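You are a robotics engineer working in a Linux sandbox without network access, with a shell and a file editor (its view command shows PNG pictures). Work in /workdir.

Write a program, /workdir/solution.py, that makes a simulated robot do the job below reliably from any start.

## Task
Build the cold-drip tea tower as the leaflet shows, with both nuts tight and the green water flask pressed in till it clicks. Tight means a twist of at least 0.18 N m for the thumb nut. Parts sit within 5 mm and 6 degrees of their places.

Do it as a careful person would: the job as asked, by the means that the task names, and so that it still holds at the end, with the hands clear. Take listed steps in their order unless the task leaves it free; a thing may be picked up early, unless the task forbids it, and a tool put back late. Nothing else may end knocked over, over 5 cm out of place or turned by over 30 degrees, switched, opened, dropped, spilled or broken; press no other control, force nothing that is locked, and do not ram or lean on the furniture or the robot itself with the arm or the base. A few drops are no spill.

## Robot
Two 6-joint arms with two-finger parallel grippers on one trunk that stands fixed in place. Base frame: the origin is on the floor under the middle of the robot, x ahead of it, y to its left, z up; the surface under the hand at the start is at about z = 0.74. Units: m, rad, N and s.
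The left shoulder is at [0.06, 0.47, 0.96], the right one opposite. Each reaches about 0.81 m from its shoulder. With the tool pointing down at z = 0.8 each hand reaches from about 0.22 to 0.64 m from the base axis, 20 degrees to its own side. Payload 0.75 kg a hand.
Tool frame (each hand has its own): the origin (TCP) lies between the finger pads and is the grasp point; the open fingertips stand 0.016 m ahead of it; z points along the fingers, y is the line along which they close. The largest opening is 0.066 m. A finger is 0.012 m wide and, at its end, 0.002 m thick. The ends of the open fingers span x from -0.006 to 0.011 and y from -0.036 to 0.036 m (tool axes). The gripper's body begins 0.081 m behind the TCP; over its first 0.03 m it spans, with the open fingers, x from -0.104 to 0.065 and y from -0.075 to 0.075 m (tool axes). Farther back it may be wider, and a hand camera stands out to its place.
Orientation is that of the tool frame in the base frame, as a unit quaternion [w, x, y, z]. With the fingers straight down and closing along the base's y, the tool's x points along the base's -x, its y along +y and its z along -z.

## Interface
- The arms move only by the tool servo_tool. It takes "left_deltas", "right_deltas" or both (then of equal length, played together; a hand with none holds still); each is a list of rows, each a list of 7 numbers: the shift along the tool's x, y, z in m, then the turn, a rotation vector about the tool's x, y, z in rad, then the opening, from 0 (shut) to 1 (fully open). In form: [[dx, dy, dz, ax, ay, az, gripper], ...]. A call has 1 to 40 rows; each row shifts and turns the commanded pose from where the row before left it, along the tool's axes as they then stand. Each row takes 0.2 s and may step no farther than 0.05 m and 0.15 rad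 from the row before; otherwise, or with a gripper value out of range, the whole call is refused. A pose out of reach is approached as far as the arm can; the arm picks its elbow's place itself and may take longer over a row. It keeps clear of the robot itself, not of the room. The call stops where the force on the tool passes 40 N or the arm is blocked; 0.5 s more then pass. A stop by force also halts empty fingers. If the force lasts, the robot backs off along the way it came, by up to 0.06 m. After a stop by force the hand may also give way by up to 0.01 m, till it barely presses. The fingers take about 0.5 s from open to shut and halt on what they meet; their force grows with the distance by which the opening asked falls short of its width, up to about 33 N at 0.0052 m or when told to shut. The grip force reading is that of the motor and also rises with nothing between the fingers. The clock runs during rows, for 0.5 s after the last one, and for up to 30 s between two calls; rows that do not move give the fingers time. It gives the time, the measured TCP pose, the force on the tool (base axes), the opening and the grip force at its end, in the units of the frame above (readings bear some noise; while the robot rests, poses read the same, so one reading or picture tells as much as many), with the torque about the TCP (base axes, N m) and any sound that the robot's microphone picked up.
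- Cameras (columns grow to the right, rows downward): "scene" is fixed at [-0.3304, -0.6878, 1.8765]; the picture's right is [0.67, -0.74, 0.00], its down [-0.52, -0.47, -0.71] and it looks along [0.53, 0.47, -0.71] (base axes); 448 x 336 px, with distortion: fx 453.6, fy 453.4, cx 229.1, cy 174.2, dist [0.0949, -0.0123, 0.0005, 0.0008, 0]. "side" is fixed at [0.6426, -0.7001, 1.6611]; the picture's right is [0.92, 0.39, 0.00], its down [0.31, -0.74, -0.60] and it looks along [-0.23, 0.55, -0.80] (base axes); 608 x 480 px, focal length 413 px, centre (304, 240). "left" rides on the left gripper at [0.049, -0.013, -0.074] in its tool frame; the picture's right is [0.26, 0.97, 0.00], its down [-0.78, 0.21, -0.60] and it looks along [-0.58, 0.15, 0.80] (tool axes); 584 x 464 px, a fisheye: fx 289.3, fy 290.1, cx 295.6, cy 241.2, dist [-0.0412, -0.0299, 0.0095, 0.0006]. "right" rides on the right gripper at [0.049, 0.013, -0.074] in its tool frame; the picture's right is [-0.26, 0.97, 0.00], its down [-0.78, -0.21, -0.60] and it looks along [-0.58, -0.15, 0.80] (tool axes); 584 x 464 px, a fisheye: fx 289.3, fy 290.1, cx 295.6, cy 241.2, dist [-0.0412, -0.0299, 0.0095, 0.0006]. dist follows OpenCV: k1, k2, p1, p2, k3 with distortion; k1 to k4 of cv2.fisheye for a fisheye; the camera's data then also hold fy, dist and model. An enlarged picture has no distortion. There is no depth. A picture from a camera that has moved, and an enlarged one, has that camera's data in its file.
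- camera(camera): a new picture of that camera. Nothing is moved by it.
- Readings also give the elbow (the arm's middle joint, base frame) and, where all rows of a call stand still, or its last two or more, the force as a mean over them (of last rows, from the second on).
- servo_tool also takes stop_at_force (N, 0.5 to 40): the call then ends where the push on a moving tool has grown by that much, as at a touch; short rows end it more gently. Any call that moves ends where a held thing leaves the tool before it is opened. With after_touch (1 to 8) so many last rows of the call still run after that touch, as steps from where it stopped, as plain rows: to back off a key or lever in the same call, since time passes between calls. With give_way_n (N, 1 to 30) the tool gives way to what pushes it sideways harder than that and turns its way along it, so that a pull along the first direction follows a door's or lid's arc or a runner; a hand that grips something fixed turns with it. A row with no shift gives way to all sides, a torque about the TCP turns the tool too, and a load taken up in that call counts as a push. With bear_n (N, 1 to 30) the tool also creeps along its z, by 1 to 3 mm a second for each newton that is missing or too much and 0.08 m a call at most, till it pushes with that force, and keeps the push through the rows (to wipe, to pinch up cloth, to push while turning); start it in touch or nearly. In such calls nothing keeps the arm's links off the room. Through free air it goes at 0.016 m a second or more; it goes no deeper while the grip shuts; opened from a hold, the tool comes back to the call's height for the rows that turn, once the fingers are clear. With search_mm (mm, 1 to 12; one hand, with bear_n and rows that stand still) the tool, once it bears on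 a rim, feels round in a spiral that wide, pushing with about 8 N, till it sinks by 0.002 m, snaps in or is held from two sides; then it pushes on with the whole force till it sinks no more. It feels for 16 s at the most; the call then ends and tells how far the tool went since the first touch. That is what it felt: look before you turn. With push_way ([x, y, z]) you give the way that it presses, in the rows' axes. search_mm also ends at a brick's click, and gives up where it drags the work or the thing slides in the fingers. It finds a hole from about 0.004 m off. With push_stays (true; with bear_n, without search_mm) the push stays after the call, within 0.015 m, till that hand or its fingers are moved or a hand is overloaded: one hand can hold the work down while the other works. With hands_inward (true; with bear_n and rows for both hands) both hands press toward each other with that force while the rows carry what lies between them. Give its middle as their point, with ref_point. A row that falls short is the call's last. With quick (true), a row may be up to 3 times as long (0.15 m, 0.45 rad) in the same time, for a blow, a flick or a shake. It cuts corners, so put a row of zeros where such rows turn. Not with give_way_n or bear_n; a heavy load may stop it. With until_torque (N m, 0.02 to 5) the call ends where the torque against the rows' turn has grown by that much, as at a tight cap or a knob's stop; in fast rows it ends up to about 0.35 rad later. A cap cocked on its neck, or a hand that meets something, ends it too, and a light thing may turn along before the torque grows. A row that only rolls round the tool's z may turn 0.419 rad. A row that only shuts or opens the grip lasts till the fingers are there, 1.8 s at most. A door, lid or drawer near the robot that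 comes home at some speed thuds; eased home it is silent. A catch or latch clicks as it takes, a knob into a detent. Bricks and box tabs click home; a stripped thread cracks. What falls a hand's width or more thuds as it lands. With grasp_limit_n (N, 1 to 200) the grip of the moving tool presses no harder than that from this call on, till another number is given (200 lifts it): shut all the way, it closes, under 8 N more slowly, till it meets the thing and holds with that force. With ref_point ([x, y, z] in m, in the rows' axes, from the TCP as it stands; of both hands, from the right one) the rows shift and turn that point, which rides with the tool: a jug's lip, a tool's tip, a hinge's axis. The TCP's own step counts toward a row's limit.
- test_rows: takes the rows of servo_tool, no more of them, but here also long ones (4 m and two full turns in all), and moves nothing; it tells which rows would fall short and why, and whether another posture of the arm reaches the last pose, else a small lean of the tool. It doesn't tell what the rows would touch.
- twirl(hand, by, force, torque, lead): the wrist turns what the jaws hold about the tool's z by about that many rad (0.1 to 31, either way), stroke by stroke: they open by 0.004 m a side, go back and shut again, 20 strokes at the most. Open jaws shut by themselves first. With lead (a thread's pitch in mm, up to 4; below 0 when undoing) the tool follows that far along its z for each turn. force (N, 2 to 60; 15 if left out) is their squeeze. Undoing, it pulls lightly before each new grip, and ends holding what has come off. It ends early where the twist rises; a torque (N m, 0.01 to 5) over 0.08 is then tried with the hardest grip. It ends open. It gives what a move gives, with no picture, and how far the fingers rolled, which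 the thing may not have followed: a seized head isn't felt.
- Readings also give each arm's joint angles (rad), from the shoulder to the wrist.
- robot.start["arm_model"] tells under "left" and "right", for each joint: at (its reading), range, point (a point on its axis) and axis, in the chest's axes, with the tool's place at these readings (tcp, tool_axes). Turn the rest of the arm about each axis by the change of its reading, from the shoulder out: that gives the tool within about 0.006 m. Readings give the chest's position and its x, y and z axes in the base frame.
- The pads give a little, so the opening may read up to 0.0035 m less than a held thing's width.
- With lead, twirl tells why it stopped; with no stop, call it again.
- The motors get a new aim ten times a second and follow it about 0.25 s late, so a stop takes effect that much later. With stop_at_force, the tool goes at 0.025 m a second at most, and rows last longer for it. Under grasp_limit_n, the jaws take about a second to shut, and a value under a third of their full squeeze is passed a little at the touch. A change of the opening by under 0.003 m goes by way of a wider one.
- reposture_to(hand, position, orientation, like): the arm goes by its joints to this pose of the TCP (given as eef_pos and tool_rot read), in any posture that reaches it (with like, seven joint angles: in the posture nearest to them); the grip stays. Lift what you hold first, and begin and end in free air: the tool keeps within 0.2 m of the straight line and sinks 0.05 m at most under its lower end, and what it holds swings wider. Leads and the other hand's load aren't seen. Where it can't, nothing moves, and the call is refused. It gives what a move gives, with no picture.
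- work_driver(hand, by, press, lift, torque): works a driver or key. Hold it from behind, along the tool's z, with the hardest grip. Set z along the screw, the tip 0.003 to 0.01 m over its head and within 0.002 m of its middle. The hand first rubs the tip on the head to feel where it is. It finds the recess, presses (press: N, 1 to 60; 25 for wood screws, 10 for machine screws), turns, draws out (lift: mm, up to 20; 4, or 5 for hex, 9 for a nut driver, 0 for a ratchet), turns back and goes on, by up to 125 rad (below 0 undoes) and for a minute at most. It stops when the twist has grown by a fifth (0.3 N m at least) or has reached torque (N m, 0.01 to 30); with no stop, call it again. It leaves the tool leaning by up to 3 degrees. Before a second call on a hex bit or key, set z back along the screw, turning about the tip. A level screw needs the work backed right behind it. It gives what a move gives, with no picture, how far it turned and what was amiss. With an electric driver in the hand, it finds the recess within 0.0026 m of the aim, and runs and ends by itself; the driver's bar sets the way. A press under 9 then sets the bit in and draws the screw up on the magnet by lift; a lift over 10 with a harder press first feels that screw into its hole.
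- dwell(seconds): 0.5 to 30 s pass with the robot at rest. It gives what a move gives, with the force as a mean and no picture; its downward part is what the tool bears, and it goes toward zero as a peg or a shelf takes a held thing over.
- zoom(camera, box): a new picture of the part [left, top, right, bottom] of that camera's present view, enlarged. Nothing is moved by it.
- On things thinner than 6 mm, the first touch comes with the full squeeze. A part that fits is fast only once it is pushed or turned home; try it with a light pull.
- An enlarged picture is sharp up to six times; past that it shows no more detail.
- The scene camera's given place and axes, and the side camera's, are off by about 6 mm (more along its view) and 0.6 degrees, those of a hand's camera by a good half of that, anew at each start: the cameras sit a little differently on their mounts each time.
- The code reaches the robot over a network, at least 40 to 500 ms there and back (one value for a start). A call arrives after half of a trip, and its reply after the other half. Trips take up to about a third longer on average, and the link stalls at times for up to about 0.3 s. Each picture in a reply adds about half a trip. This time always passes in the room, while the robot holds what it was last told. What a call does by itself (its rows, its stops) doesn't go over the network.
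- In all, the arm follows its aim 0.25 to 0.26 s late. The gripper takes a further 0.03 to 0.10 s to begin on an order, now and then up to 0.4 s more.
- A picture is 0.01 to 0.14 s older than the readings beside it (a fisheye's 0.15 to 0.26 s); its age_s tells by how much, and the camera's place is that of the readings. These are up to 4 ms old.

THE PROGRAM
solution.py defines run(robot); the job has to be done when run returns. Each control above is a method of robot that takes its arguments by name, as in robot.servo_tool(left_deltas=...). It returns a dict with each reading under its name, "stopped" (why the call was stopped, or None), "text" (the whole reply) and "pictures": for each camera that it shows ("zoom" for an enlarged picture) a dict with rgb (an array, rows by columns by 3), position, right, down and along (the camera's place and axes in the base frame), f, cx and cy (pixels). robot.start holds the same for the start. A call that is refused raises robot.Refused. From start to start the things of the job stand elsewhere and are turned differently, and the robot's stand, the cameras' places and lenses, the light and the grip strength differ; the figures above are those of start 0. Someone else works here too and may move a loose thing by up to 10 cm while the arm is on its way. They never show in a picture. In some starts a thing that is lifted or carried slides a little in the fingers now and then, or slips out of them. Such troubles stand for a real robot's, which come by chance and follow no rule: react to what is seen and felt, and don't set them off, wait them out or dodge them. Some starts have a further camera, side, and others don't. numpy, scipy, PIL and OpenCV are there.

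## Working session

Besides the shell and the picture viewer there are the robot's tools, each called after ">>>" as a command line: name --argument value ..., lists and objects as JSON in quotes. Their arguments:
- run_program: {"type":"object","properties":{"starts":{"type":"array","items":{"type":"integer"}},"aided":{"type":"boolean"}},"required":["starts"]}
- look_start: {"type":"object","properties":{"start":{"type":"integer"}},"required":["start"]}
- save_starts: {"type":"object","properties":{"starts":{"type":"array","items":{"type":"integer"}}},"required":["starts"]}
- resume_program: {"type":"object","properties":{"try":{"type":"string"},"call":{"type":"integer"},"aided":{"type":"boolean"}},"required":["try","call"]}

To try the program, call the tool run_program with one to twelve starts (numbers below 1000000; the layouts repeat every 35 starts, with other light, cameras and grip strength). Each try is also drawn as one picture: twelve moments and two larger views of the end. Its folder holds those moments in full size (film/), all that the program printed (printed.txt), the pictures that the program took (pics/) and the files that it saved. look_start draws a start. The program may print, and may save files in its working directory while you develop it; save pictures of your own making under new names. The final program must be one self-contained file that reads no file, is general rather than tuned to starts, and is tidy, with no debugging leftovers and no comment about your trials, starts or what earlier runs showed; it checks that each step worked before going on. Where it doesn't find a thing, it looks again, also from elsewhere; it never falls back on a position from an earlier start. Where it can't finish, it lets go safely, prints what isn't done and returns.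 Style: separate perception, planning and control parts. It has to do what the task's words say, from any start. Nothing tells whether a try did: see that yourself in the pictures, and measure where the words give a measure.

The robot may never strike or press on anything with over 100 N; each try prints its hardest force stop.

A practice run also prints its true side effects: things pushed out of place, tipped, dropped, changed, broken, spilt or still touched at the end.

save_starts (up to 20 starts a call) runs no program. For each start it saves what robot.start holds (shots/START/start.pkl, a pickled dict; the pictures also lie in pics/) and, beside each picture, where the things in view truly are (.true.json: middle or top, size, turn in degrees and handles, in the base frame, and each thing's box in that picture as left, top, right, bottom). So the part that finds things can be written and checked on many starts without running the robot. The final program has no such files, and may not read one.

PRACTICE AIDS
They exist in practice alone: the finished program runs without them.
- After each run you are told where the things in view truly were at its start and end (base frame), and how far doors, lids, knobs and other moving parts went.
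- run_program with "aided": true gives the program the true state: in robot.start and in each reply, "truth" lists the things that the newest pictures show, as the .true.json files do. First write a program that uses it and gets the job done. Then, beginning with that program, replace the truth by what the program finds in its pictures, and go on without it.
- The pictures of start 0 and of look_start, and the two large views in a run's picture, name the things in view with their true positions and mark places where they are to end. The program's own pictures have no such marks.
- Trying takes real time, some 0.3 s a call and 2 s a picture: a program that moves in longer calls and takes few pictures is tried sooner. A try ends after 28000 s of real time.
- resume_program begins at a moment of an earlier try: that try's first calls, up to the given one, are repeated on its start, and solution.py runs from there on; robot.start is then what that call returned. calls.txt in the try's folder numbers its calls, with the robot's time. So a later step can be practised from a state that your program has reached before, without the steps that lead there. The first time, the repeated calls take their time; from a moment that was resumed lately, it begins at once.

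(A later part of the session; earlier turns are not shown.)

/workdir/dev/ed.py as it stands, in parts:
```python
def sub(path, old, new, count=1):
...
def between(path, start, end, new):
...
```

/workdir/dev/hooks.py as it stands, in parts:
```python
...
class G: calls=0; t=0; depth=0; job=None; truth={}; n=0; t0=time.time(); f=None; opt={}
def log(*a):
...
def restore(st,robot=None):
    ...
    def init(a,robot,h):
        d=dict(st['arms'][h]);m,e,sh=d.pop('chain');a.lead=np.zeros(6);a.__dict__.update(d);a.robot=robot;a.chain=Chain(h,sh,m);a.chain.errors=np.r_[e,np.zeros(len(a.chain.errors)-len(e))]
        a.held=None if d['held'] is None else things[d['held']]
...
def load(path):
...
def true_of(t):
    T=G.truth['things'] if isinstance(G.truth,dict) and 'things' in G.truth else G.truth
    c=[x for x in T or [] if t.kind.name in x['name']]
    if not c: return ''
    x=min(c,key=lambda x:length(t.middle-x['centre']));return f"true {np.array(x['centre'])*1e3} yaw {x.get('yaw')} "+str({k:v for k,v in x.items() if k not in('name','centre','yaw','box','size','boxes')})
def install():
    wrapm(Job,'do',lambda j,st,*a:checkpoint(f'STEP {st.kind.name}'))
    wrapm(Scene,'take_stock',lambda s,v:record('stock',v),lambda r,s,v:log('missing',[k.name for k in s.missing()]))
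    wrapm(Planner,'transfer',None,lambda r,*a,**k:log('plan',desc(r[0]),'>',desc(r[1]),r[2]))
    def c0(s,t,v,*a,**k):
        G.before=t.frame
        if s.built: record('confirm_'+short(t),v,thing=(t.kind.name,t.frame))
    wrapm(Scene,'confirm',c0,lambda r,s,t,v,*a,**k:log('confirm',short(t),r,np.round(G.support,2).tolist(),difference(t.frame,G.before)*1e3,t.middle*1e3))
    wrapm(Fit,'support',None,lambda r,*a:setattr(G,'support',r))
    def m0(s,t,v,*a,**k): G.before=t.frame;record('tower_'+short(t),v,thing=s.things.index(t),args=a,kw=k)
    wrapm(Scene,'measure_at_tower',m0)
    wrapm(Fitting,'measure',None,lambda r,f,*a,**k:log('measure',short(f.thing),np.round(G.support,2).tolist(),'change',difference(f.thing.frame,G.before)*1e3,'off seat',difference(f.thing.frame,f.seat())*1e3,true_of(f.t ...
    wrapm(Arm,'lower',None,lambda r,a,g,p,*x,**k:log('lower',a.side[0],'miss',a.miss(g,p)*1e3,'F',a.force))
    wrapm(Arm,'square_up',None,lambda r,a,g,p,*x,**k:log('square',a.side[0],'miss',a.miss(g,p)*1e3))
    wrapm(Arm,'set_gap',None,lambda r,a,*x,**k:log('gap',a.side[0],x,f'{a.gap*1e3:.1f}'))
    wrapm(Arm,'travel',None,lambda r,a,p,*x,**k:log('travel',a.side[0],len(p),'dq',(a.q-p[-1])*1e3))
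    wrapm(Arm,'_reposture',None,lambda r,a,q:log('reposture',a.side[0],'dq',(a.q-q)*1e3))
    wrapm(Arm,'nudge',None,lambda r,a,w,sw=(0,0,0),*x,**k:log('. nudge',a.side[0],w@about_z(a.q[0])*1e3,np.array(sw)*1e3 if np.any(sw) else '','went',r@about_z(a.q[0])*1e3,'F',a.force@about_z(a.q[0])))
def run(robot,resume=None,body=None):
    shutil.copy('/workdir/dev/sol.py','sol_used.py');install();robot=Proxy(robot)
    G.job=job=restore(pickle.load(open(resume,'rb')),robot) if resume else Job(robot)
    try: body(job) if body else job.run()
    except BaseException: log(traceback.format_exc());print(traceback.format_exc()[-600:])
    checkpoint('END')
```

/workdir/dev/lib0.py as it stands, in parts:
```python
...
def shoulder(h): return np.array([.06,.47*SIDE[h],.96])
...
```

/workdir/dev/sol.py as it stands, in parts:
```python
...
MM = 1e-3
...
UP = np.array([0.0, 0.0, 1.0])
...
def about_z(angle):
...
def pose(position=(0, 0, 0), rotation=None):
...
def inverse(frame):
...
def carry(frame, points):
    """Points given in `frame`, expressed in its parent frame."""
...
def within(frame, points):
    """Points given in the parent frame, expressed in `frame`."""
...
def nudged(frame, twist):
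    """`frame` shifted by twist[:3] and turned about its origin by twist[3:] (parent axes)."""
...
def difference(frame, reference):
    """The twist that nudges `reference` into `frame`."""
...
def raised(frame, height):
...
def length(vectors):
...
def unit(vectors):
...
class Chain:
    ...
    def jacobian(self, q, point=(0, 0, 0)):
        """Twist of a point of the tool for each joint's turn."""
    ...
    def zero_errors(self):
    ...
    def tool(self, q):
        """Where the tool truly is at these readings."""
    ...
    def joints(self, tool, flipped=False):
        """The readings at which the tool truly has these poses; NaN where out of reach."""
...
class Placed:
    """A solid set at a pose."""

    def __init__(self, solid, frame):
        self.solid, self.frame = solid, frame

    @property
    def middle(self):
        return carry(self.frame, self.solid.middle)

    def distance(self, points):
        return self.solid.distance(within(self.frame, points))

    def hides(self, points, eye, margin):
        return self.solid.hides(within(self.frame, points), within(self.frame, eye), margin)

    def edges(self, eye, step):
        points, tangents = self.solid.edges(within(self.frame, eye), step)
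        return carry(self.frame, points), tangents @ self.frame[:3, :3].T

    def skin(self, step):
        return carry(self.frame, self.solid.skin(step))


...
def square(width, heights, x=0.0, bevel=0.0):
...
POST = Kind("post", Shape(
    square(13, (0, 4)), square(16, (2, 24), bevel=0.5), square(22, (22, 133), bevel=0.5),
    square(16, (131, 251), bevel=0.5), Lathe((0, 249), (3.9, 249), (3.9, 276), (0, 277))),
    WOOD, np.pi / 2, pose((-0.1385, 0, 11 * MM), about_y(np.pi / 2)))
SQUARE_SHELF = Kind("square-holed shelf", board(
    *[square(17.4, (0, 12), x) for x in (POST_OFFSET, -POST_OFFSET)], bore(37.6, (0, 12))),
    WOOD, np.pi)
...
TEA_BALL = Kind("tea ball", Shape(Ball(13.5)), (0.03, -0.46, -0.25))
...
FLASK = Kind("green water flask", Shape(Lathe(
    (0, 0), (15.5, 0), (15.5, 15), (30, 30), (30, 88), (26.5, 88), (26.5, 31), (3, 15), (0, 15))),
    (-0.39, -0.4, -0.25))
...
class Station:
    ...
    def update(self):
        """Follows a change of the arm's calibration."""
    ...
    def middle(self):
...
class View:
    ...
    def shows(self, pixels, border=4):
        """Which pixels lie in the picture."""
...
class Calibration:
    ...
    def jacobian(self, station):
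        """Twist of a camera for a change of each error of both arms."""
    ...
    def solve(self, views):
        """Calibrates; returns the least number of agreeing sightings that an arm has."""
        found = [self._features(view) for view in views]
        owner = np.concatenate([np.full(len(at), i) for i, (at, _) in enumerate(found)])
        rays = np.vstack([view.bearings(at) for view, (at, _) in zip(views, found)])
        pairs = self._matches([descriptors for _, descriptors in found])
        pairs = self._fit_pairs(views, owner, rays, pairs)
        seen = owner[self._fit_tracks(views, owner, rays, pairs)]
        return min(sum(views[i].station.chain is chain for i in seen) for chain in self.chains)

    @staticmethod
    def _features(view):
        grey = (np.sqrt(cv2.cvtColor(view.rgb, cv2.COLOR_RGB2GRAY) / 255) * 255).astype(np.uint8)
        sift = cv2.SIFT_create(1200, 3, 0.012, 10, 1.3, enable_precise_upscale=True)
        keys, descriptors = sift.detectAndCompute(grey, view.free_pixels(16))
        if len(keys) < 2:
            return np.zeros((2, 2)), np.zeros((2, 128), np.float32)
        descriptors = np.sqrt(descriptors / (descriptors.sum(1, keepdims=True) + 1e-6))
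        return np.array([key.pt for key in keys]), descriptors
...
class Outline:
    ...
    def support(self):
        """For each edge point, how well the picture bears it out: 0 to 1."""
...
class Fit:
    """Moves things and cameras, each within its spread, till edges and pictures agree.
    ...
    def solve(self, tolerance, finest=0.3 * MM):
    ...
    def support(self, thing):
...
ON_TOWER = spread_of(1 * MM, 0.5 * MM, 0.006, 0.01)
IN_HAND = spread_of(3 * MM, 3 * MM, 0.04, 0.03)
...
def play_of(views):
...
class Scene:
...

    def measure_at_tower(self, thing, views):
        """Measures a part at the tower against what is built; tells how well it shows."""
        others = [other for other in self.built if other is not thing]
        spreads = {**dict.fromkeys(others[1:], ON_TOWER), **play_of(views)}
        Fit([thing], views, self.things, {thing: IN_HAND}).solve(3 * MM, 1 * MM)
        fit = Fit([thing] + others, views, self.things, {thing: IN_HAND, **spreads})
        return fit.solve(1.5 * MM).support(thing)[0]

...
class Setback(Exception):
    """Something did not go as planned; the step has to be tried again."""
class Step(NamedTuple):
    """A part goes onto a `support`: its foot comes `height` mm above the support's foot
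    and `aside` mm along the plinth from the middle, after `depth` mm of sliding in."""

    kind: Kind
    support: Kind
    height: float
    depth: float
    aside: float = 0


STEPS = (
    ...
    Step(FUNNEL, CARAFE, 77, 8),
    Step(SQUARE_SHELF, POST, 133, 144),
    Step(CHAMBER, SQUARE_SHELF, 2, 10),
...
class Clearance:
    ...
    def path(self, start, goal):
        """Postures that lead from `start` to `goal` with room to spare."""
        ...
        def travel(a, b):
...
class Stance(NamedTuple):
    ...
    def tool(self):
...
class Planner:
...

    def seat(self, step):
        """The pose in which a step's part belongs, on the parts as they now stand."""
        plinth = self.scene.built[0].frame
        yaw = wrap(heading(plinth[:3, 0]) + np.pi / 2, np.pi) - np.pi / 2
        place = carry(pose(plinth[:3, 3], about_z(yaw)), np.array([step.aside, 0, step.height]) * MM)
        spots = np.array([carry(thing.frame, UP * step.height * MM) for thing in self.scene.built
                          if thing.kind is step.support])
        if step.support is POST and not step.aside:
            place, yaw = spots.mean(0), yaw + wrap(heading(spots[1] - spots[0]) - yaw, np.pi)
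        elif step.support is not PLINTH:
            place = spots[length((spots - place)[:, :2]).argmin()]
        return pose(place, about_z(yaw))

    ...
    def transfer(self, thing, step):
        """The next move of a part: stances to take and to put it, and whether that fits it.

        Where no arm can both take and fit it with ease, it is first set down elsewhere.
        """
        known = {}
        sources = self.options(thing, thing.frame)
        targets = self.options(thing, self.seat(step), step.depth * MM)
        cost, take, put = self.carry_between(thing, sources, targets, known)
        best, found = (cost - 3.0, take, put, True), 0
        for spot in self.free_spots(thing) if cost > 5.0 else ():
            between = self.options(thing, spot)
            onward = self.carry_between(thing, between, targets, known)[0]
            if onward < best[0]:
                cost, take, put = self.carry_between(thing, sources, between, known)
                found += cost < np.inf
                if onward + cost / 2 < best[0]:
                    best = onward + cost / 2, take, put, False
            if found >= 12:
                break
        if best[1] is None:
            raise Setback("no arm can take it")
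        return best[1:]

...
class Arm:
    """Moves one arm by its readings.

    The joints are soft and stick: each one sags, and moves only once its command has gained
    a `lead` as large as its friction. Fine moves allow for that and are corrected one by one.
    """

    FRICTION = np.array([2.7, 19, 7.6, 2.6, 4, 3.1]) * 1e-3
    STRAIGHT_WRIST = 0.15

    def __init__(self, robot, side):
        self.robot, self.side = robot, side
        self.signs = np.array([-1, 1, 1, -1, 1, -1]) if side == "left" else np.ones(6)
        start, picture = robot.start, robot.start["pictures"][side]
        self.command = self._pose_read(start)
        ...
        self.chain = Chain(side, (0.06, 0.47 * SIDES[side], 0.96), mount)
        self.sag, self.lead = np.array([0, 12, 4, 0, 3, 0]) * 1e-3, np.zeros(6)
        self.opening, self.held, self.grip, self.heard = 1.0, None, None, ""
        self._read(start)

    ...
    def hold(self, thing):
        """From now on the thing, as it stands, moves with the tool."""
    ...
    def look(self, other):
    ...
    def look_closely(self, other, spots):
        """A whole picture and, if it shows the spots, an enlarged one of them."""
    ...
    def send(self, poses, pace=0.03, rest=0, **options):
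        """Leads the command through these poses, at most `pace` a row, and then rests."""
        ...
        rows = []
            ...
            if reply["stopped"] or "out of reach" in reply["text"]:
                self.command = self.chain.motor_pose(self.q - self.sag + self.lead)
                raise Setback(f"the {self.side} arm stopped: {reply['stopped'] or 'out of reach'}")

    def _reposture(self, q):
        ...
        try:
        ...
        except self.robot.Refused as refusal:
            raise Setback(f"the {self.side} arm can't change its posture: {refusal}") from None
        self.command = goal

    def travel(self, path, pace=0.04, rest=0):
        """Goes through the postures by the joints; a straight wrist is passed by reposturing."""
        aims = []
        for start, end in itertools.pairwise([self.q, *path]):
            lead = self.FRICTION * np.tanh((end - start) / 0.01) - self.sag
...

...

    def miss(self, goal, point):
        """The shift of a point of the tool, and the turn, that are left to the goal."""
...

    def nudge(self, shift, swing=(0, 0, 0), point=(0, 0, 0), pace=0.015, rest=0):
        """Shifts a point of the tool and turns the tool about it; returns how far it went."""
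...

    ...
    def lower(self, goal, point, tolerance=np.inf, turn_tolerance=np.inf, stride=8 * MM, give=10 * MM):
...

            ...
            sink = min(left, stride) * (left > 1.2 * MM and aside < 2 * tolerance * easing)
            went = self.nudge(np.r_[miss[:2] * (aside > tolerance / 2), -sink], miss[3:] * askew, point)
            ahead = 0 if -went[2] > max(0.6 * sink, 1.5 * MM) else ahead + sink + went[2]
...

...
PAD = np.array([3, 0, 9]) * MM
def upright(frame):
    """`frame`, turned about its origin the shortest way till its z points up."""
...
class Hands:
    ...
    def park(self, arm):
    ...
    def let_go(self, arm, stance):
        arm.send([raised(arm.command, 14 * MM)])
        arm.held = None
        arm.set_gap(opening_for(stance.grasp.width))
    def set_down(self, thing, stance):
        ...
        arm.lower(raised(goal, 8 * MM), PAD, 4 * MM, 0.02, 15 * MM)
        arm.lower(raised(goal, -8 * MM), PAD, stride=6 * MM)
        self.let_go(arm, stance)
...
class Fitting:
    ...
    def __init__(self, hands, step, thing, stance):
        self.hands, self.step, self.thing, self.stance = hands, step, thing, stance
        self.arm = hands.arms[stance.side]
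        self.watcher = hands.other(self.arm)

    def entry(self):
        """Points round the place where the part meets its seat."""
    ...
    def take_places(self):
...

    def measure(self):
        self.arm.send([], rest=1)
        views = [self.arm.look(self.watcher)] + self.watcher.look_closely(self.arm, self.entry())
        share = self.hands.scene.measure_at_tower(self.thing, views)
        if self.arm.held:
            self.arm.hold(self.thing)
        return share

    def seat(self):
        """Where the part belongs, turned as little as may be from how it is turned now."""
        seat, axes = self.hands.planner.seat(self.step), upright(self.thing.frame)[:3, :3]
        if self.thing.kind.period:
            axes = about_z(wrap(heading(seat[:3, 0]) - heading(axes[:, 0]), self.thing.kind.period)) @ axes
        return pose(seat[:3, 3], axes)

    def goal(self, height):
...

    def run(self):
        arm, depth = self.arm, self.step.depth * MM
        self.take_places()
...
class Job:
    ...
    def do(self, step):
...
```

View /tmp/a.png

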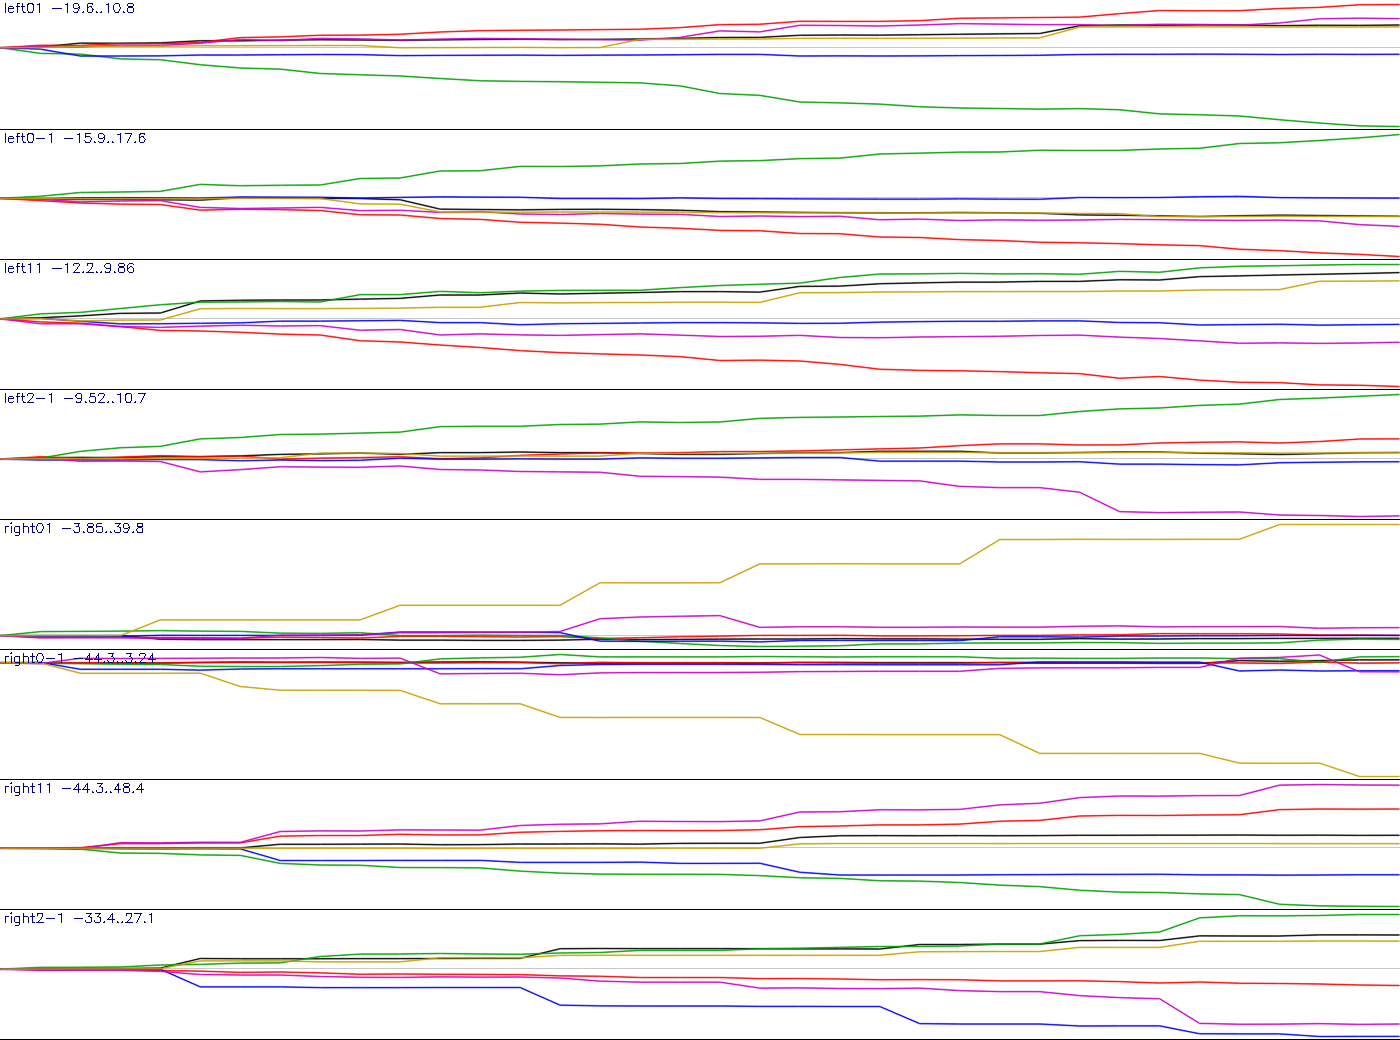

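```bash
cd /workdir && python - <<'EOF'
import sys; sys.path.insert(0,'/workdir/dev')
from ed import *
between('60','    def nudge(',None,'''    def _order(self, wanted, point):
        """The twist of the command that should give this twist of a point of the tool.

        Turns of the command are followed coarsely, so it only shifts if that will do.
        """
        to_joints = np.linalg.inv(self.chain.jacobian(self.q, point))
        to_tool = self.chain.jacobian(self.q + self.chain.zero_errors(), point)
        low = np.minimum(self.lead, -self.CAUTION * self.FRICTION)
        high = np.maximum(self.lead, self.CAUTION * self.FRICTION)
        for turning in (wanted[3:].any(), True):
            order = wanted.copy()
            for _ in range(60):
                lead = self.lead + to_joints @ order
                short = wanted - to_tool @ (lead - np.clip(lead, low, high))
                order += 0.6 * np.repeat([1, turning], 3) * short
            if length(short[3:]) < 0.016:
                break
        return order, lead

    def nudge(self, shift, swing=(0, 0, 0), point=(0, 0, 0), pace=0.015, rest=0):
        """Shifts a point of the tool and turns the tool about it; returns how far it went."""
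        q, start, base = self.q, carry(self.tool, point), self.chain.base()[:3, :3]
        order, lead = self._order(np.r_[shift @ base, swing @ base], point)
        self.send([nudged(self.command @ pose(point), order) @ inverse(pose(point))], pace, rest)
        if length(shift) < 10 * MM:
            moved = self.q - q
            lead = np.clip(lead - moved, -1.3 * self.FRICTION, 1.3 * self.FRICTION)
            self.lead = lead + 0.5 * (np.abs(moved) > 0.002) * (np.sign(moved) * self.FRICTION - lead)
        return carry(self.tool, point) - start

    def rise(self, height, rest=0):
        """Lifts the tool straight up."""
        self.nudge(UP * 3 * MM)
        self.nudge(UP * (height - 3 * MM), rest=rest)

    def lower(self, goal, point, tolerance=np.inf, turn_tolerance=np.inf, stride=8 * MM, push=3.5):
        """Brings a point of the tool down to where it is at the goal, keeping it plumb above.

        It sinks only while it is about within the tolerances of the plumb line and of the
        goal's turn, and stops where it bears on something with `push`. Returns the height
        that is left.
        """
        ahead, unloaded = 0, self.force[2]
        for attempt in range(16 + int(4 * abs(self.miss(goal, point)[2]) / stride)):
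            miss = self.miss(goal, point)
            aside, left, turned = length(miss[:2]), -miss[2], length(miss[3:])
            easing = 1 + attempt / 16
            askew = turned > turn_tolerance * easing
            if left < 1.2 * MM and aside < tolerance * easing and not askew:
                break
            if ahead > 12 * MM + 1.5 * MM * push or (ahead > MM and self.force[2] - unloaded > push):
                break
            sink = min(left, stride) * (left > 1.2 * MM and aside < 2 * tolerance * easing + left / 8)
            went = self.nudge(np.r_[self.GAIN * miss[:2] * (aside > tolerance / 2), -sink],
                              miss[3:] * askew, point)
            ahead = 0 if -went[2] > max(0.6 * sink, 1.2 * MM) else ahead + sink + went[2]
        return -self.miss(goal, point)[2]
''')
sub('60','    STRAIGHT_WRIST = 0.15\n','    CAUTION, GAIN = 0.6, 0.8\n    STRAIGHT_WRIST = 0.15\n')
sub('60','np.array([0, 12, 4, 0, 3, 0]) * 1e-3, np.zeros(6)\n','np.array([0, 25, 5, 0, 2, 0]) * 1e-3, np.zeros(6)\n        self.adrift = True\n')
sub('60','''self.q - self.sag + self.lead)
''','''self.q - self.sag + self.lead)
                self.adrift = True
''')
sub('60','''from None
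        self.command = goal
''','''from None
        self.command, self.adrift = goal, False
''')
sub('60','''        aims = []
        for start, end''','''        if self.adrift:
            self._reposture(self.q - self.sag)
        aims = []
        for start, end''')
EOF
sed -i "s/a.lead=np.zeros(6);/a.lead=np.zeros(6);a.adrift=True;/" dev/hooks.py; ./p -c "import hooks"
cat > solution.py <<'EOF'
import sys; sys.path.insert(0,'/workdir/dev')
from hooks import *
import hooks
def body(job):
    rng=np.random.default_rng(int(job.hands.arms['left'].q[0]*1e5)%1000);out=[]
    job.hands.park(job.hands.arms['right']);a=job.hands.arms['left']
    for q,pt in (([-0.9,0.95,0.95,-1.8,0.8,2.1],(0,0,0)),([-0.9,0.3,1.3,0.7,1.0,0.8],(0,0,.03))):
        q=np.array(q);T=a.chain.tool(q);pt=within(T,T[:3,3]-UP*(.11 if pt[2]==0 else .03))
        for rep in range(3):
          for cau,gain in ((1,1),(.6,1),(.6,.6),(.3,.8)):
            Arm.CAUTION,Arm.GAIN=cau,gain
            a.travel([a.chain.joints(pose([*rng.normal(0,.01,2),.05])@T),q])
            g=raised(T,-.02);c0=G.calls;a.lower(g,pt,1e-3,.012);m0=a.miss(g,pt);c1=G.calls
            g=pose([*rng.normal(0,.0007,2),-.008])@g;tr=[];old=a.nudge
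            def n(*x,**k): r=old(*x,**k);tr.append(a.miss(g,pt));return r
            tr.append(a.miss(g,pt));a.nudge=n;a.lower(g,pt,.4e-3,stride=.0025);del a.nudge
            out.append((q[1],cau,gain,c1-c0,m0,np.array(tr),a.q[0]))
    pickle.dump(out,open('out.pkl','wb'))
def run(robot): hooks.run(robot,body=body)
EOF
```

```text
(no output)
```

>>> run_program --starts '[12,3,9]' --aided true

```text
start 12: the program ran to its end; ended at 217 s after 232 calls; force stops 0; side effects: none; picture: runs/014_start12/film.png
truly, at the start (base frame, m): tower post middle [0.441, 0.09, 0.751], turned -92.0 degrees; tower post middle [0.442, 0.152, 0.751], turned -92.0 degrees; square-holed shelf middle [0.441, -0.219, 0.746], turned -8.0 degrees; round-holed shelf middle [0.666, -0.319, 0.746], turned -2.0 degrees; glass carafe middle [0.575, 0.23, 0.782], turned 151.0 degrees; china funnel middle [0.524, 0.36, 0.75], turned -11.0 degrees; leaf chamber middle [0.314, 0.234, 0.777], turned -116.0 degrees; tall sieve middle [0.35, 0.368, 0.769], turned -74.0 degrees; rolled tea ball middle [0.608, -0.119, 0.754], turned 166.0 degrees; drip spreader middle [0.287, -0.245, 0.748], turned -104.0 degrees; brass dripper middle [0.383, -0.429, 0.76], turned 11.0 degrees; walnut lid middle [0.519, -0.446, 0.753], turned 31.0 degrees; thumb nut middle [0.38, 0.026, 0.753], turned 85.0 degrees; thumb nut middle [0.305, 0.019, 0.753], turned -164.0 degrees; green water flask middle [0.66, -0.428, 0.784], turned -151.0 degrees; tiny dish middle [0.31, -0.125, 0.746], turned -90.0 degrees
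truly, at the end (base frame, m): tower post middle [0.441, 0.09, 0.751], turned -92.0 degrees; tower post middle [0.442, 0.152, 0.751], turned -92.0 degrees; square-holed shelf middle [0.441, -0.219, 0.746], turned -8.0 degrees; round-holed shelf middle [0.666, -0.319, 0.746], turned -2.0 degrees; glass carafe middle [0.575, 0.23, 0.782], turned 151.0 degrees; china funnel middle [0.524, 0.36, 0.75], turned -11.0 degrees; leaf chamber middle [0.314, 0.234, 0.777], turned -116.0 degrees; tall sieve middle [0.35, 0.368, 0.769], turned -74.0 degrees; rolled tea ball middle [0.608, -0.119, 0.754], turned 166.0 degrees; drip spreader middle [0.287, -0.245, 0.748], turned -104.0 degrees; brass dripper middle [0.383, -0.429, 0.76], turned 11.0 degrees; walnut lid middle [0.519, -0.446, 0.753], turned 31.0 degrees; thumb nut middle [0.38, 0.026, 0.753], turned 85.0 degrees; thumb nut middle [0.305, 0.019, 0.753], turned -164.0 degrees; green water flask middle [0.66, -0.428, 0.784], turned -151.0 degrees; marble plinth middle [0.48, -0.05, 0.755], turned -90.0 degrees

start 3: the program ran to its end; ended at 252 s after 247 calls; force stops 0; side effects: none; picture: runs/014_start3/film.png
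truly, at the start (base frame, m): tower post middle [0.454, 0.045, 0.751], turned -92.0 degrees; tower post middle [0.418, 0.11, 0.751], turned -85.0 degrees; square-holed shelf middle [0.593, -0.257, 0.746], turned 4.0 degrees; round-holed shelf middle [0.549, -0.345, 0.746], turned 3.0 degrees; glass carafe middle [0.657, 0.18, 0.782], turned -52.0 degrees; china funnel middle [0.535, 0.195, 0.75], turned -84.0 degrees; leaf chamber middle [0.587, 0.303, 0.777], turned 26.0 degrees; tall sieve middle [0.446, 0.277, 0.769], turned -1.0 degrees; rolled tea ball middle [0.371, -0.11, 0.754], turned -156.0 degrees; drip spreader middle [0.405, -0.303, 0.748], turned -51.0 degrees; brass dripper middle [0.37, -0.562, 0.76], turned -71.0 degrees; walnut lid middle [0.374, -0.461, 0.753], turned 127.0 degrees; thumb nut middle [0.425, -0.022, 0.753], turned -157.0 degrees; thumb nut middle [0.319, -0.089, 0.753], turned -20.0 degrees; green water flask middle [0.509, -0.488, 0.784], turned -9.0 degrees; tiny dish middle [0.36, -0.175, 0.746], turned -90.0 degrees
truly, at the end (base frame, m): tower post middle [0.454, 0.045, 0.751], turned -92.0 degrees; tower post middle [0.418, 0.11, 0.751], turned -85.0 degrees; square-holed shelf middle [0.593, -0.257, 0.746], turned 4.0 degrees; round-holed shelf middle [0.549, -0.345, 0.746], turned 3.0 degrees; glass carafe middle [0.657, 0.18, 0.782], turned -52.0 degrees; china funnel middle [0.535, 0.195, 0.75], turned -84.0 degrees; leaf chamber middle [0.587, 0.303, 0.777], turned 26.0 degrees; tall sieve middle [0.446, 0.277, 0.769], turned -1.0 degrees; rolled tea ball middle [0.371, -0.11, 0.754], turned -156.0 degrees; drip spreader middle [0.405, -0.303, 0.748], turned -51.0 degrees; brass dripper middle [0.37, -0.562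, 0.76], turned -71.0 degrees; walnut lid middle [0.374, -0.461, 0.753], turned 127.0 degrees; thumb nut middle [0.425, -0.022, 0.753], turned -157.0 degrees; thumb nut middle [0.319, -0.089, 0.753], turned -20.0 degrees; green water flask middle [0.509, -0.488, 0.784], turned -9.0 degrees; marble plinth middle [0.53, -0.1, 0.755], turned -90.0 degrees

start 9: the program ran to its end; ended at 321 s after 253 calls; force stops 0; side effects: none; picture: runs/014_start9/film.png
truly, at the start (base frame, m): tower post middle [0.442, 0.193, 0.751], turned -90.0 degrees; tower post middle [0.437, 0.252, 0.751], turned -89.0 degrees; square-holed shelf middle [0.49, -0.141, 0.746], turned 2.0 degrees; round-holed shelf middle [0.508, -0.24, 0.746], turned 13.0 degrees; glass carafe middle [0.284, 0.507, 0.782], turned 118.0 degrees; china funnel middle [0.361, 0.366, 0.75], turned -96.0 degrees; leaf chamber middle [0.458, 0.324, 0.777], turned 132.0 degrees; tall sieve middle [0.398, 0.542, 0.769], turned -66.0 degrees; rolled tea ball middle [0.288, 0.123, 0.754], turned 142.0 degrees; drip spreader middle [0.285, -0.294, 0.748], turned 148.0 degrees; brass dripper middle [0.261, -0.175, 0.76], turned 20.0 degrees; walnut lid middle [0.505, -0.353, 0.753], turned 9.0 degrees; thumb nut middle [0.316, -0.095, 0.753], turned 118.0 degrees; thumb nut middle [0.284, 0.305, 0.753], turned 152.0 degrees; green water flask middle [0.668, -0.217, 0.784], turned -56.0 degrees; tiny dish middle [0.31, -0.025, 0.746], turned -90.0 degrees
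truly, at the end (base frame, m): tower post middle [0.442, 0.193, 0.751], turned -90.0 degrees; tower post middle [0.437, 0.252, 0.751], turned -89.0 degrees; square-holed shelf middle [0.49, -0.141, 0.746], turned 2.0 degrees; round-holed shelf middle [0.508, -0.24, 0.746], turned 13.0 degrees; glass carafe middle [0.284, 0.507, 0.782], turned 118.0 degrees; china funnel middle [0.361, 0.366, 0.75], turned -96.0 degrees; leaf chamber middle [0.458, 0.324, 0.777], turned 132.0 degrees; tall sieve middle [0.398, 0.542, 0.769], turned -66.0 degrees; rolled tea ball middle [0.288, 0.123, 0.754], turned 142.0 degrees; drip spreader middle [0.285, -0.294, 0.748], turned 148.0 degrees; brass dripper middle [0.261, -0.175, 0.76], turned 20.0 degrees; walnut lid middle [0.505, -0.353, 0.753], turned 9.0 degrees; thumb nut middle [0.316, -0.095, 0.753], turned 118.0 degrees; thumb nut middle [0.284, 0.305, 0.753], turned 152.0 degrees; green water flask middle [0.668, -0.217, 0.784], turned -56.0 degrees; marble plinth middle [0.48, 0.05, 0.755], turned -90.0 degrees
```

```bash
cd /workdir && cat > /tmp/t.py <<'EOF'
from hooks import *
import glob
np.set_printoptions(precision=2)
R={}
for f in glob.glob('runs/014*/out.pkl'):
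    for p,c,g,n,m0,tr,w in pickle.load(open(f,'rb')):
        k=np.argmax(-tr[:,2]<.002);a,b=tr[max(k-1,0)],tr[k];s=np.clip((-.002-a[2])/(b[2]-a[2]+1e-9),0,1);e=(a+s*(b-a))
        R.setdefault((p,c,g),[]).append([n,k,*(e[:3]@about_z(w))[:2]*1e3,length(e[3:])*1e3,m0[2]*1e3])
for k in sorted(R): r=np.array(R[k]);print(k,len(r),np.sqrt((r**2).mean(0)),abs(r).max(0))
EOF
./p /tmp/t.py; grep -E "travel|repos" runs/014_start12/log.txt | head -12
```

```text
(np.float64(0.3), 0.3, 0.8) 9 [ 3.92  3.64  0.41  0.68 12.68  0.8 ] [ 6.    7.    0.8   0.95 22.09  1.45]
(np.float64(0.3), 0.6, 0.6) 9 [ 4.14  2.94  0.38  0.42 15.23  0.83] [ 6.    4.    0.82  0.7  24.39  1.56]
(np.float64(0.3), 0.6, 1) 9 [ 4.24  3.62  0.22  0.19 11.06  0.7 ] [ 7.    5.    0.34  0.27 21.54  1.13]
(np.float64(0.3), 1, 1) 9 [3.48 3.3  0.31 0.42 9.63 1.39] [ 4.    5.    0.66  1.06 18.55  3.34]
(np.float64(0.95), 0.3, 0.8) 9 [ 3.76  4.1   0.38  0.7  14.31  1.68] [ 5.    7.    0.74  1.21 31.61  2.98]
(np.float64(0.95), 0.6, 0.6) 9 [3.16 4.35 0.43 0.45 8.02 0.4 ] [ 4.    8.    0.71  0.8  13.71  0.83]
(np.float64(0.95), 0.6, 1) 9 [3.65 3.83 0.32 0.34 9.28 1.23] [ 5.    6.    0.58  0.83 20.82  2.28]
(np.float64(0.95), 1, 1) 9 [3.28 3.09 0.37 0.48 9.76 4.  ] [ 4.    4.    0.68  1.12 13.71 11.83]
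   1     1   reposture r dq [-0.5 24.9  4.9  1.2  2.1 -0.2]
   2     4  travel r 1 dq [  2.  -17.5  -1.4   0.1   0.4  -2.7]
   3     5   reposture l dq [ 0.3 25.   8.2 -0.   1.4  0.1]
   4    10  travel l 2 dq [ 0.6 12.7 -1.7 15.  -3.3 -7.1]
  14    20  travel l 2 dq [ -0.2 -10.8  12.2  -6.7  -1.3  11.7]
  21    27  travel l 2 dq [-0.6 -3.7 -2.4  8.7 -1.2 -2.3]
  30    35  travel l 2 dq [  2.8   6.1 -12.6  10.5   3.2  -7.4]
  45    48  travel l 2 dq [ 0.8  9.5  9.6 -5.1 -1.9  7.1]
  52    55  travel l 2 dq [  1.2 -11.3  -1.   -1.2  -3.6   2.7]
  64    66  travel l 2 dq [-0.5 -5.4  3.1  5.2 -2.3 -0.6]
  75    75  travel l 2 dq [-0.8 -5.7  5.1 -3.3 -4.2 -0. ]
  83    83  travel l 2 dq [  1.8   7.4 -10.9   4.2   3.1  -6.7]
```

```bash
cd /workdir && python - <<'EOF'
import sys; sys.path.insert(0,'/workdir/dev')
from ed import *
sub('60','    CAUTION, GAIN = 0.6, 0.8\n','')
sub('60','''        low = np.minimum(self.lead, -self.CAUTION * self.FRICTION)
        high = np.maximum(self.lead, self.CAUTION * self.FRICTION)
''','''        low, high = np.minimum(self.lead, -0.6 * self.FRICTION), np.maximum(self.lead, 0.6 * self.FRICTION)
''')
sub('60','''np.r_[self.GAIN * miss[:2] * (aside > tolerance / 2), -sink],
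                              miss[3:] * askew, point)''','np.r_[miss[:2] * (aside > tolerance / 2), -sink], miss[3:] * askew, point)')
sub('65','''        arm.send([raised(arm.command, 14 * MM)])
''','''        arm.nudge(UP * np.clip(arm.force[2] - 1, 0, 30) * 0.8 * MM)
''')
sub('65','arm.lower(raised(goal, -8 * MM), PAD, stride=6 * MM)','arm.lower(raised(goal, -10 * MM), PAD, stride=4 * MM)')
sub('50','''after `depth` mm of sliding in."""''','''after `depth` mm of sliding in
    and, before that, `lead_in` mm of passing over something loosely."""''')
sub('50','    aside: float = 0\n','    aside: float = 0\n    lead_in: float = 0\n')
sub('50','Step(SQUARE_SHELF, POST, 133, 144)','Step(SQUARE_SHELF, POST, 133, 118, lead_in=26)')
sub('50','self.seat(step), step.depth * MM)','self.seat(step), (step.depth + step.lead_in) * MM)')
sub('20','square(13, (0, 4)), square(16, (2, 24), bevel=0.5)','square(16, (0, 24), bevel=0.7)')
between('40','    def measure_at_tower','    @staticmethod','''    def measure_at_tower(self, thing, views, pivot):
        """Measures a part at the tower against what is built; tells how well it shows."""
        self.track(thing, [view for view in views if view.fisheye is not None], pivot)
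        others = [other for other in self.built if other is not thing]
        spreads = {thing: IN_HAND, **dict.fromkeys(others[1:], ON_TOWER), **play_of(views)}
        return Fit([thing] + others, views, self.things, spreads).solve(1.5 * MM).support(thing)[0]

    def track(self, thing, views, pivot):
        """Finds a part again that may have slid or swung about the y axis of `pivot`."""
        expected, random, best = thing.frame, np.random.default_rng(0), (-1, None)
        for attempt in range(24):
            slip = random.normal(0, [4 * MM, MM, 4 * MM, 0.05, 0.15, 0.05]) * np.sqrt(attempt / 8)
            thing.frame = pivot @ nudged(pose(), slip) @ inverse(pivot) @ expected
            Fit([thing], views, self.things, {thing: 2 * IN_HAND}).solve(3 * MM, 1 * MM)
            fit = Fit([thing], views, self.things, {thing: IN_HAND, **play_of(views)}).solve(0.8 * MM, 0.5 * MM)
            best = max(best, (fit.support(thing)[0], thing.frame), key=lambda found: found[0])
            for view in views:
                view.station.update()
            if best[0] > 0.75 - 0.012 * attempt:
                break
        thing.frame = best[1]

''')
between('70','    def measure(self):','    def seat(','''    def measure(self):
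        """Measures the part anew; returns how far it is aside of its seat, above it and turned."""
        self.arm.send([], rest=1)
        views = [self.arm.look(self.watcher)] + self.watcher.look_closely(self.arm, self.entry())
        self.hands.scene.measure_at_tower(self.thing, views, self.arm.tool @ pose(PAD))
        if self.arm.held:
            self.arm.hold(self.thing)
        return self.offset()

    def offset(self):
        twist = difference(self.thing.frame, self.seat())
        return length(twist[:2]), twist[2], length(twist[3:])

''')
between('70','    def run(self):\n        arm, depth','# ====','''    def align(self):
        """Brings the part to just above its entry, plumb and upright."""
        for _ in range(4):
            aside, height, turned = self.measure()
            if aside < 1.5 * MM and turned < 0.02 and height < self.depth + 8 * MM:
                return
            if height < self.depth + 3 * MM:
                self.arm.rise(self.depth + 12 * MM - height)
            self.arm.lower(self.goal(self.depth + 5 * MM), self.foot, 0.8 * MM, 0.012)

    def sink(self):
        """Lowers the part till it bears on something."""
        arm, entered = self.arm, self.depth - 2 * MM
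        if self.offset()[1] > self.depth + 1.5 * MM:
            if arm.lower(self.goal(entered), self.foot, 0.4 * MM, stride=2.5 * MM, push=2.5) > 1.2 * MM:
                return
        if self.offset()[1] > 25 * MM and arm.lower(self.goal(entered - 8 * MM), self.foot, stride=3 * MM) < 2 * MM:
            if arm.lower(self.goal(8 * MM), self.foot, 2 * MM, 0.025) > 2 * MM:
                return
        arm.lower(self.goal(-8 * MM), self.foot, stride=3 * MM)

    def insert(self):
        """Puts the part in; where it catches on a rim, eases it toward the middle."""
        self.align()
        for attempt in range(12):
            self.sink()
            aside, height, turned = self.measure()
            if height < 2 * MM:
                return
            if aside > 2.5 * MM or turned > 0.06 or attempt % 4 == 3:
                self.arm.rise(10 * MM)
                self.align()
            else:
                miss = self.arm.miss(self.goal(height), self.foot)
                feel = about_z(2.4 * attempt)[:, 0] * 0.3 * MM
                self.arm.nudge(miss[:3] + unit(miss[:3] + feel) * 0.7 * MM, miss[3:] * (turned > 0.015), self.foot)
        raise Setback(f"the {self.thing.kind.name} doesn't go in")

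    def withdraw(self):
        self.hands.let_go(self.arm, self.stance)
        if self.thing.kind is POST:
            self.arm.nudge(-self.arm.tool[:3, 2] * 50 * MM)
        else:
            self.arm.rise(35 * MM)

    def run(self):
        self.take_places()
        if self.thing.kind is TEA_BALL:
            self.align()
            self.arm.lower(self.goal(0), self.foot, 1 * MM, stride=4 * MM)
            self.withdraw()
            self.thing.frame = raised(self.seat(), -51 * MM)
            return
        if self.thing.kind is FLASK:
            self.align()
            self.sink()
            self.measure()
            self.arm.lower(self.goal(-8 * MM), self.foot, 3 * MM, stride=3 * MM, push=25)
            self.measure()
        else:
            self.insert()
        self.withdraw()
        self.measure()


''')
sub('70','        self.arm = hands.arms[stance.side]\n','        self.arm, self.depth = hands.arms[stance.side], step.depth * MM\n')
sub('60','''        ahead, unloaded = 0, self.force[2]
''','''        ahead = 0
''')
sub('60','(ahead > MM and self.force[2] - unloaded > push)','self.borne > push + 2 * (ahead < MM)')
sub('60','''    def miss(self''','''    @property
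    def borne(self):
        """The upward force on the tool, judged by its moment about the shoulder."""
        lever = self.tool[:3, 3] - self.chain.shoulder
        return self.force[2] - lever[2] * (self.force[:2] @ lever[:2]) / (lever[:2] @ lever[:2])

    def miss(self''')
sub('dev/hooks.py',"'F',a.force@about_z(a.q[0])))","'F',a.force@about_z(a.q[0]),f'{a.borne:.1f}'))")
sub('dev/hooks.py','''return f"true {np.array(x['centre'])*1e3} yaw {x.get('yaw')} "+str({k:v for k,v in x.items() if k not in('name','centre','yaw','box','size','boxes')})''','''return f"true {np.array(x['centre'])*1e3} y{x.get('yaw')} t{x.get('tilt')}"+(str({k:v for k,v in x.items() if k not in('name','centre','yaw','box','size','boxes','tilt','foot_top_z')} or ''))''')
EOF
cat > solution.py <<'EOF'
import sys; sys.path.insert(0,'/workdir/dev')
import hooks
def run(robot): hooks.run(robot,'/workdir/runs/012_start12/ck/245.pkl')
EOF
cat > lg <<'EOF'
#!/bin/sh
# lg run [from [to]] : compact log
awk -v a=${2:-0} -v b=${3:-99999} '$1+0>=a&&$1+0<=b||$1+0==0' /workdir/runs/$1*/log.txt | sed 's/  */ /g; s/\[ /[/g; s/ \]/]/g; s/\. / /g; s/\.\]/]/g' | cut -c1-200
EOF
chmod +x lg; ./p dev/show.py 012_start12 264 2>&1 | tail -1; wc -l runs/012_start12/calls.txt
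```

```text
TypeError: Scene.measure_at_tower() missing 1 required positional argument: 'pivot'
387 runs/012_start12/calls.txt
```

>>> resume_program --try "012_start12" --call 245 --aided true

```text
start 12: the program ran to its end; ended at 379 s after 82 calls; force stops 0; side effects: none; picture: runs/015_start12/film.png
truly, at the start (base frame, m): tower post middle [0.441, 0.09, 0.751], turned -92.0 degrees; tower post middle [0.442, 0.152, 0.751], turned -92.0 degrees; square-holed shelf middle [0.441, -0.219, 0.746], turned -8.0 degrees; round-holed shelf middle [0.666, -0.319, 0.746], turned -2.0 degrees; glass carafe middle [0.575, 0.23, 0.782], turned 151.0 degrees; china funnel middle [0.524, 0.36, 0.75], turned -11.0 degrees; leaf chamber middle [0.314, 0.234, 0.777], turned -116.0 degrees; tall sieve middle [0.35, 0.368, 0.769], turned -74.0 degrees; rolled tea ball middle [0.608, -0.119, 0.754], turned 166.0 degrees; drip spreader middle [0.287, -0.245, 0.748], turned -104.0 degrees; brass dripper middle [0.383, -0.429, 0.76], turned 11.0 degrees; walnut lid middle [0.519, -0.446, 0.753], turned 31.0 degrees; thumb nut middle [0.38, 0.026, 0.753], turned 85.0 degrees; thumb nut middle [0.305, 0.019, 0.753], turned -164.0 degrees; green water flask middle [0.66, -0.428, 0.784], turned -151.0 degrees; tiny dish middle [0.31, -0.125, 0.746], turned -90.0 degrees
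truly, at the end (base frame, m): tower post middle [0.48, -0.118, 0.885], turned 179.0 degrees; tower post middle [0.48, 0.018, 0.885], turned 180.0 degrees; square-holed shelf middle [0.48, -0.05, 0.886], turned 90.0 degrees; round-holed shelf middle [0.666, -0.319, 0.746], turned -2.0 degrees; glass carafe middle [0.48, -0.051, 0.808], turned 119.0 degrees; china funnel middle [0.481, -0.051, 0.852], turned -71.0 degrees; leaf chamber middle [0.25, 0.256, 0.767], turned -108.0 degrees; tall sieve middle [0.35, 0.368, 0.769], turned -74.0 degrees; rolled tea ball middle [0.608, -0.119, 0.754], turned 166.0 degrees; drip spreader middle [0.287, -0.245, 0.748], turned -104.0 degrees; brass dripper middle [0.383, -0.429, 0.76], turned 11.0 degrees; thumb nut middle [0.38, 0.026, 0.753], turned 85.0 degrees; thumb nut middle [0.305, 0.019, 0.753], turned -164.0 degrees; green water flask middle [0.66, -0.428, 0.784], turned -151.0 degrees; marble plinth middle [0.48, -0.05, 0.755], turned -90.0 degrees; tiny dish middle [0.31, -0.125, 0.746], turned -90.0 degrees
 goal), rest=rest)
    ~~~~~~~~~~^^^^^^^^^^^^^^^^^^^^^^^^^^^^^^^^^^^^^^^^^^^^^^^^^^^^^^^^^^^^^^^^^^^^^^^^^^^^^^^^^
  File "/workdir/dev/hooks.py", line 34, in f
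    try: r=old(*a,**k)
           ~~~^^^^^^^^
  File "/workdir/dev/sol.py", line 1699, in travel
    self.send(poses, pace, rest)
    ~~~~~~~~~^^^^^^^^^^^^^^^^^^^
  File "/workdir/dev/sol.py", line 1662, in send
    raise Setback(f"the {self.side} arm stopped: {reply['stopped'] or 'out of reach'}")
sol.Setback: the right arm stopped: stopped in row 3 (left hand): the held thing left the tool; the commanded pose is now the measured one
```

```bash
cd /workdir; ./lg 015 | grep -vE "nudge|travel|lower|repos" | head -100
```

```text
 245 0 CHECKPOINT STEP square-holed shelf real 139 cpu 1
 245 0 plan r c1.3 t45 at [362 -202 760] q[1.1 0.6 2.2 1.6 -0.7 -0.6] > r c0.4 t45 at [483 -124 901] q[0.5 0.5 1.5 0.9 0.9 -1.7] True
 250 297 confirm squar True [0.79, 270.0] [1.5 0.5 -0 -0.1 0.3 1.2] [445 -211.1 745.9]
 256 303 gap r (0, 200) 55.1
 268 326 measure squar [0.75, 801.0] change [-0.1 -1.7 0.8 -1.3 -18.1 3.7] off seat [2.1 -2.4 163.9 -21.2 -32.3 -1.8] true [483 -53 1050] y90.0 t1
 278 334 measure squar [0.74, 745.0] change [-0.3 -0.3 -0.5 -1.4 4.5 2.5] off seat [-0.3 -0.4 120.8 -7.2 5.3 -1.5] true [480 -51 1007] y89.0 t1
 308 357 measure squar [0.81, 524.0] change [0 -0.9 -0.7 -0.5 27.1 -3.4] off seat [0.2 0.2 0 2.6 20.8 -4.2] true [481 -49 886] y89.0 t0
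 310 361 gap r (0.066,) 66.4
 316 363 measure squar [0.81, 626.0] change [-1.7 0.1 -0.2 1.2 -4.9 17.4] off seat [-0.6 0 -0.6 -1.5 20.3 1.9] true [480 -50 886] y90.0 t0
 316 363 CHECKPOINT STEP leaf chamber real 211 cpu 9
 316 363 plan l c0.1 t-60 at [318 245 800] q[-0.3 0.7 1.8 -0.9 1.5 -0.4] > l c0.7 t-60 at [472 -40 942] q[-1.1 0.7 1.2 1.1 0.8 1.7] True
 318 370 confirm chamber True [0.87, 160.0] [-0.2 0.3 -0 -0.2 0.2 -185.9] [310.1 239.3 777.4]
 324 376 gap l (0, 200) 52.7
 327 379 TEXT servo_tool stopped in row 3 (left hand): the held thing left the tool; the commanded pose is now the measured one ['stopped in row 3 (left hand): the held thing left the tool; the comman
 327 379 Traceback (most recent call last):
 File "/workdir/dev/hooks.py", line 104, in run
 try: body(job) if body else job.run()
 ~~~~~~~^^
 File "/workdir/dev/sol.py", line 2038, in run
 self.do(step)
 ~~~~~~~^^^^^^
 File "/workdir/dev/hooks.py", line 34, in f
 try: r=old(*a,**k)
 ~~~^^^^^^^^
 File "/workdir/dev/sol.py", line 2029, in do
 Fitting(self.hands, step, thing, put).run()
 ~~~~~~~~~~~~~~~~~~~~~~~~~~~~~~~~~~~~~~~~~^^
 File "/workdir/dev/sol.py", line 1970, in run
 self.take_places()
 ~~~~~~~~~~~~~~~~^^
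 File "/workdir/dev/sol.py", line 1888, in take_places
 hands.hover(self.stance)
 ~~~~~~~~~~~^^^^^^^^^^^^^
 File "/workdir/dev/sol.py", line 1826, in hover
 self.make_room(arm, column)
 ~~~~~~~~~~~~~~^^^^^^^^^^^^^
 File "/workdir/dev/sol.py", line 1816, in make_room
 self.park(self.other(arm))
 ~~~~~~~~~^^^^^^^^^^^^^^^^^
 File "/workdir/dev/sol.py", line 1810, in park
 self.move(arm, PARKED)
 ~~~~~~~~~^^^^^^^^^^^^^
 File "/workdir/dev/sol.py", line 1806, in move
 ~~~~~~~~~~^^^^^^^^^^^^^^^^^^^^^^^^^^^^^^^^^^^^^^^^^^^^^^^^^^^^^^^^^^^^^^^^^^^^^^^^^^^^^^^^^
 File "/workdir/dev/hooks.py", line 34, in f
 try: r=old(*a,**k)
 ~~~^^^^^^^^
 self.send(poses, pace, rest)
 ~~~~~~~~~^^^^^^^^^^^^^^^^^^^
 File "/workdir/dev/sol.py", line 1662, in send
 raise Setback(f"the {self.side} arm stopped: {reply['stopped'] or 'out of reach'}")
sol.Setback: the right arm stopped: stopped in row 3 (left hand): the held thing left the tool; the commanded pose is now the measured one

 327 379 CHECKPOINT END real 221 cpu 9
```

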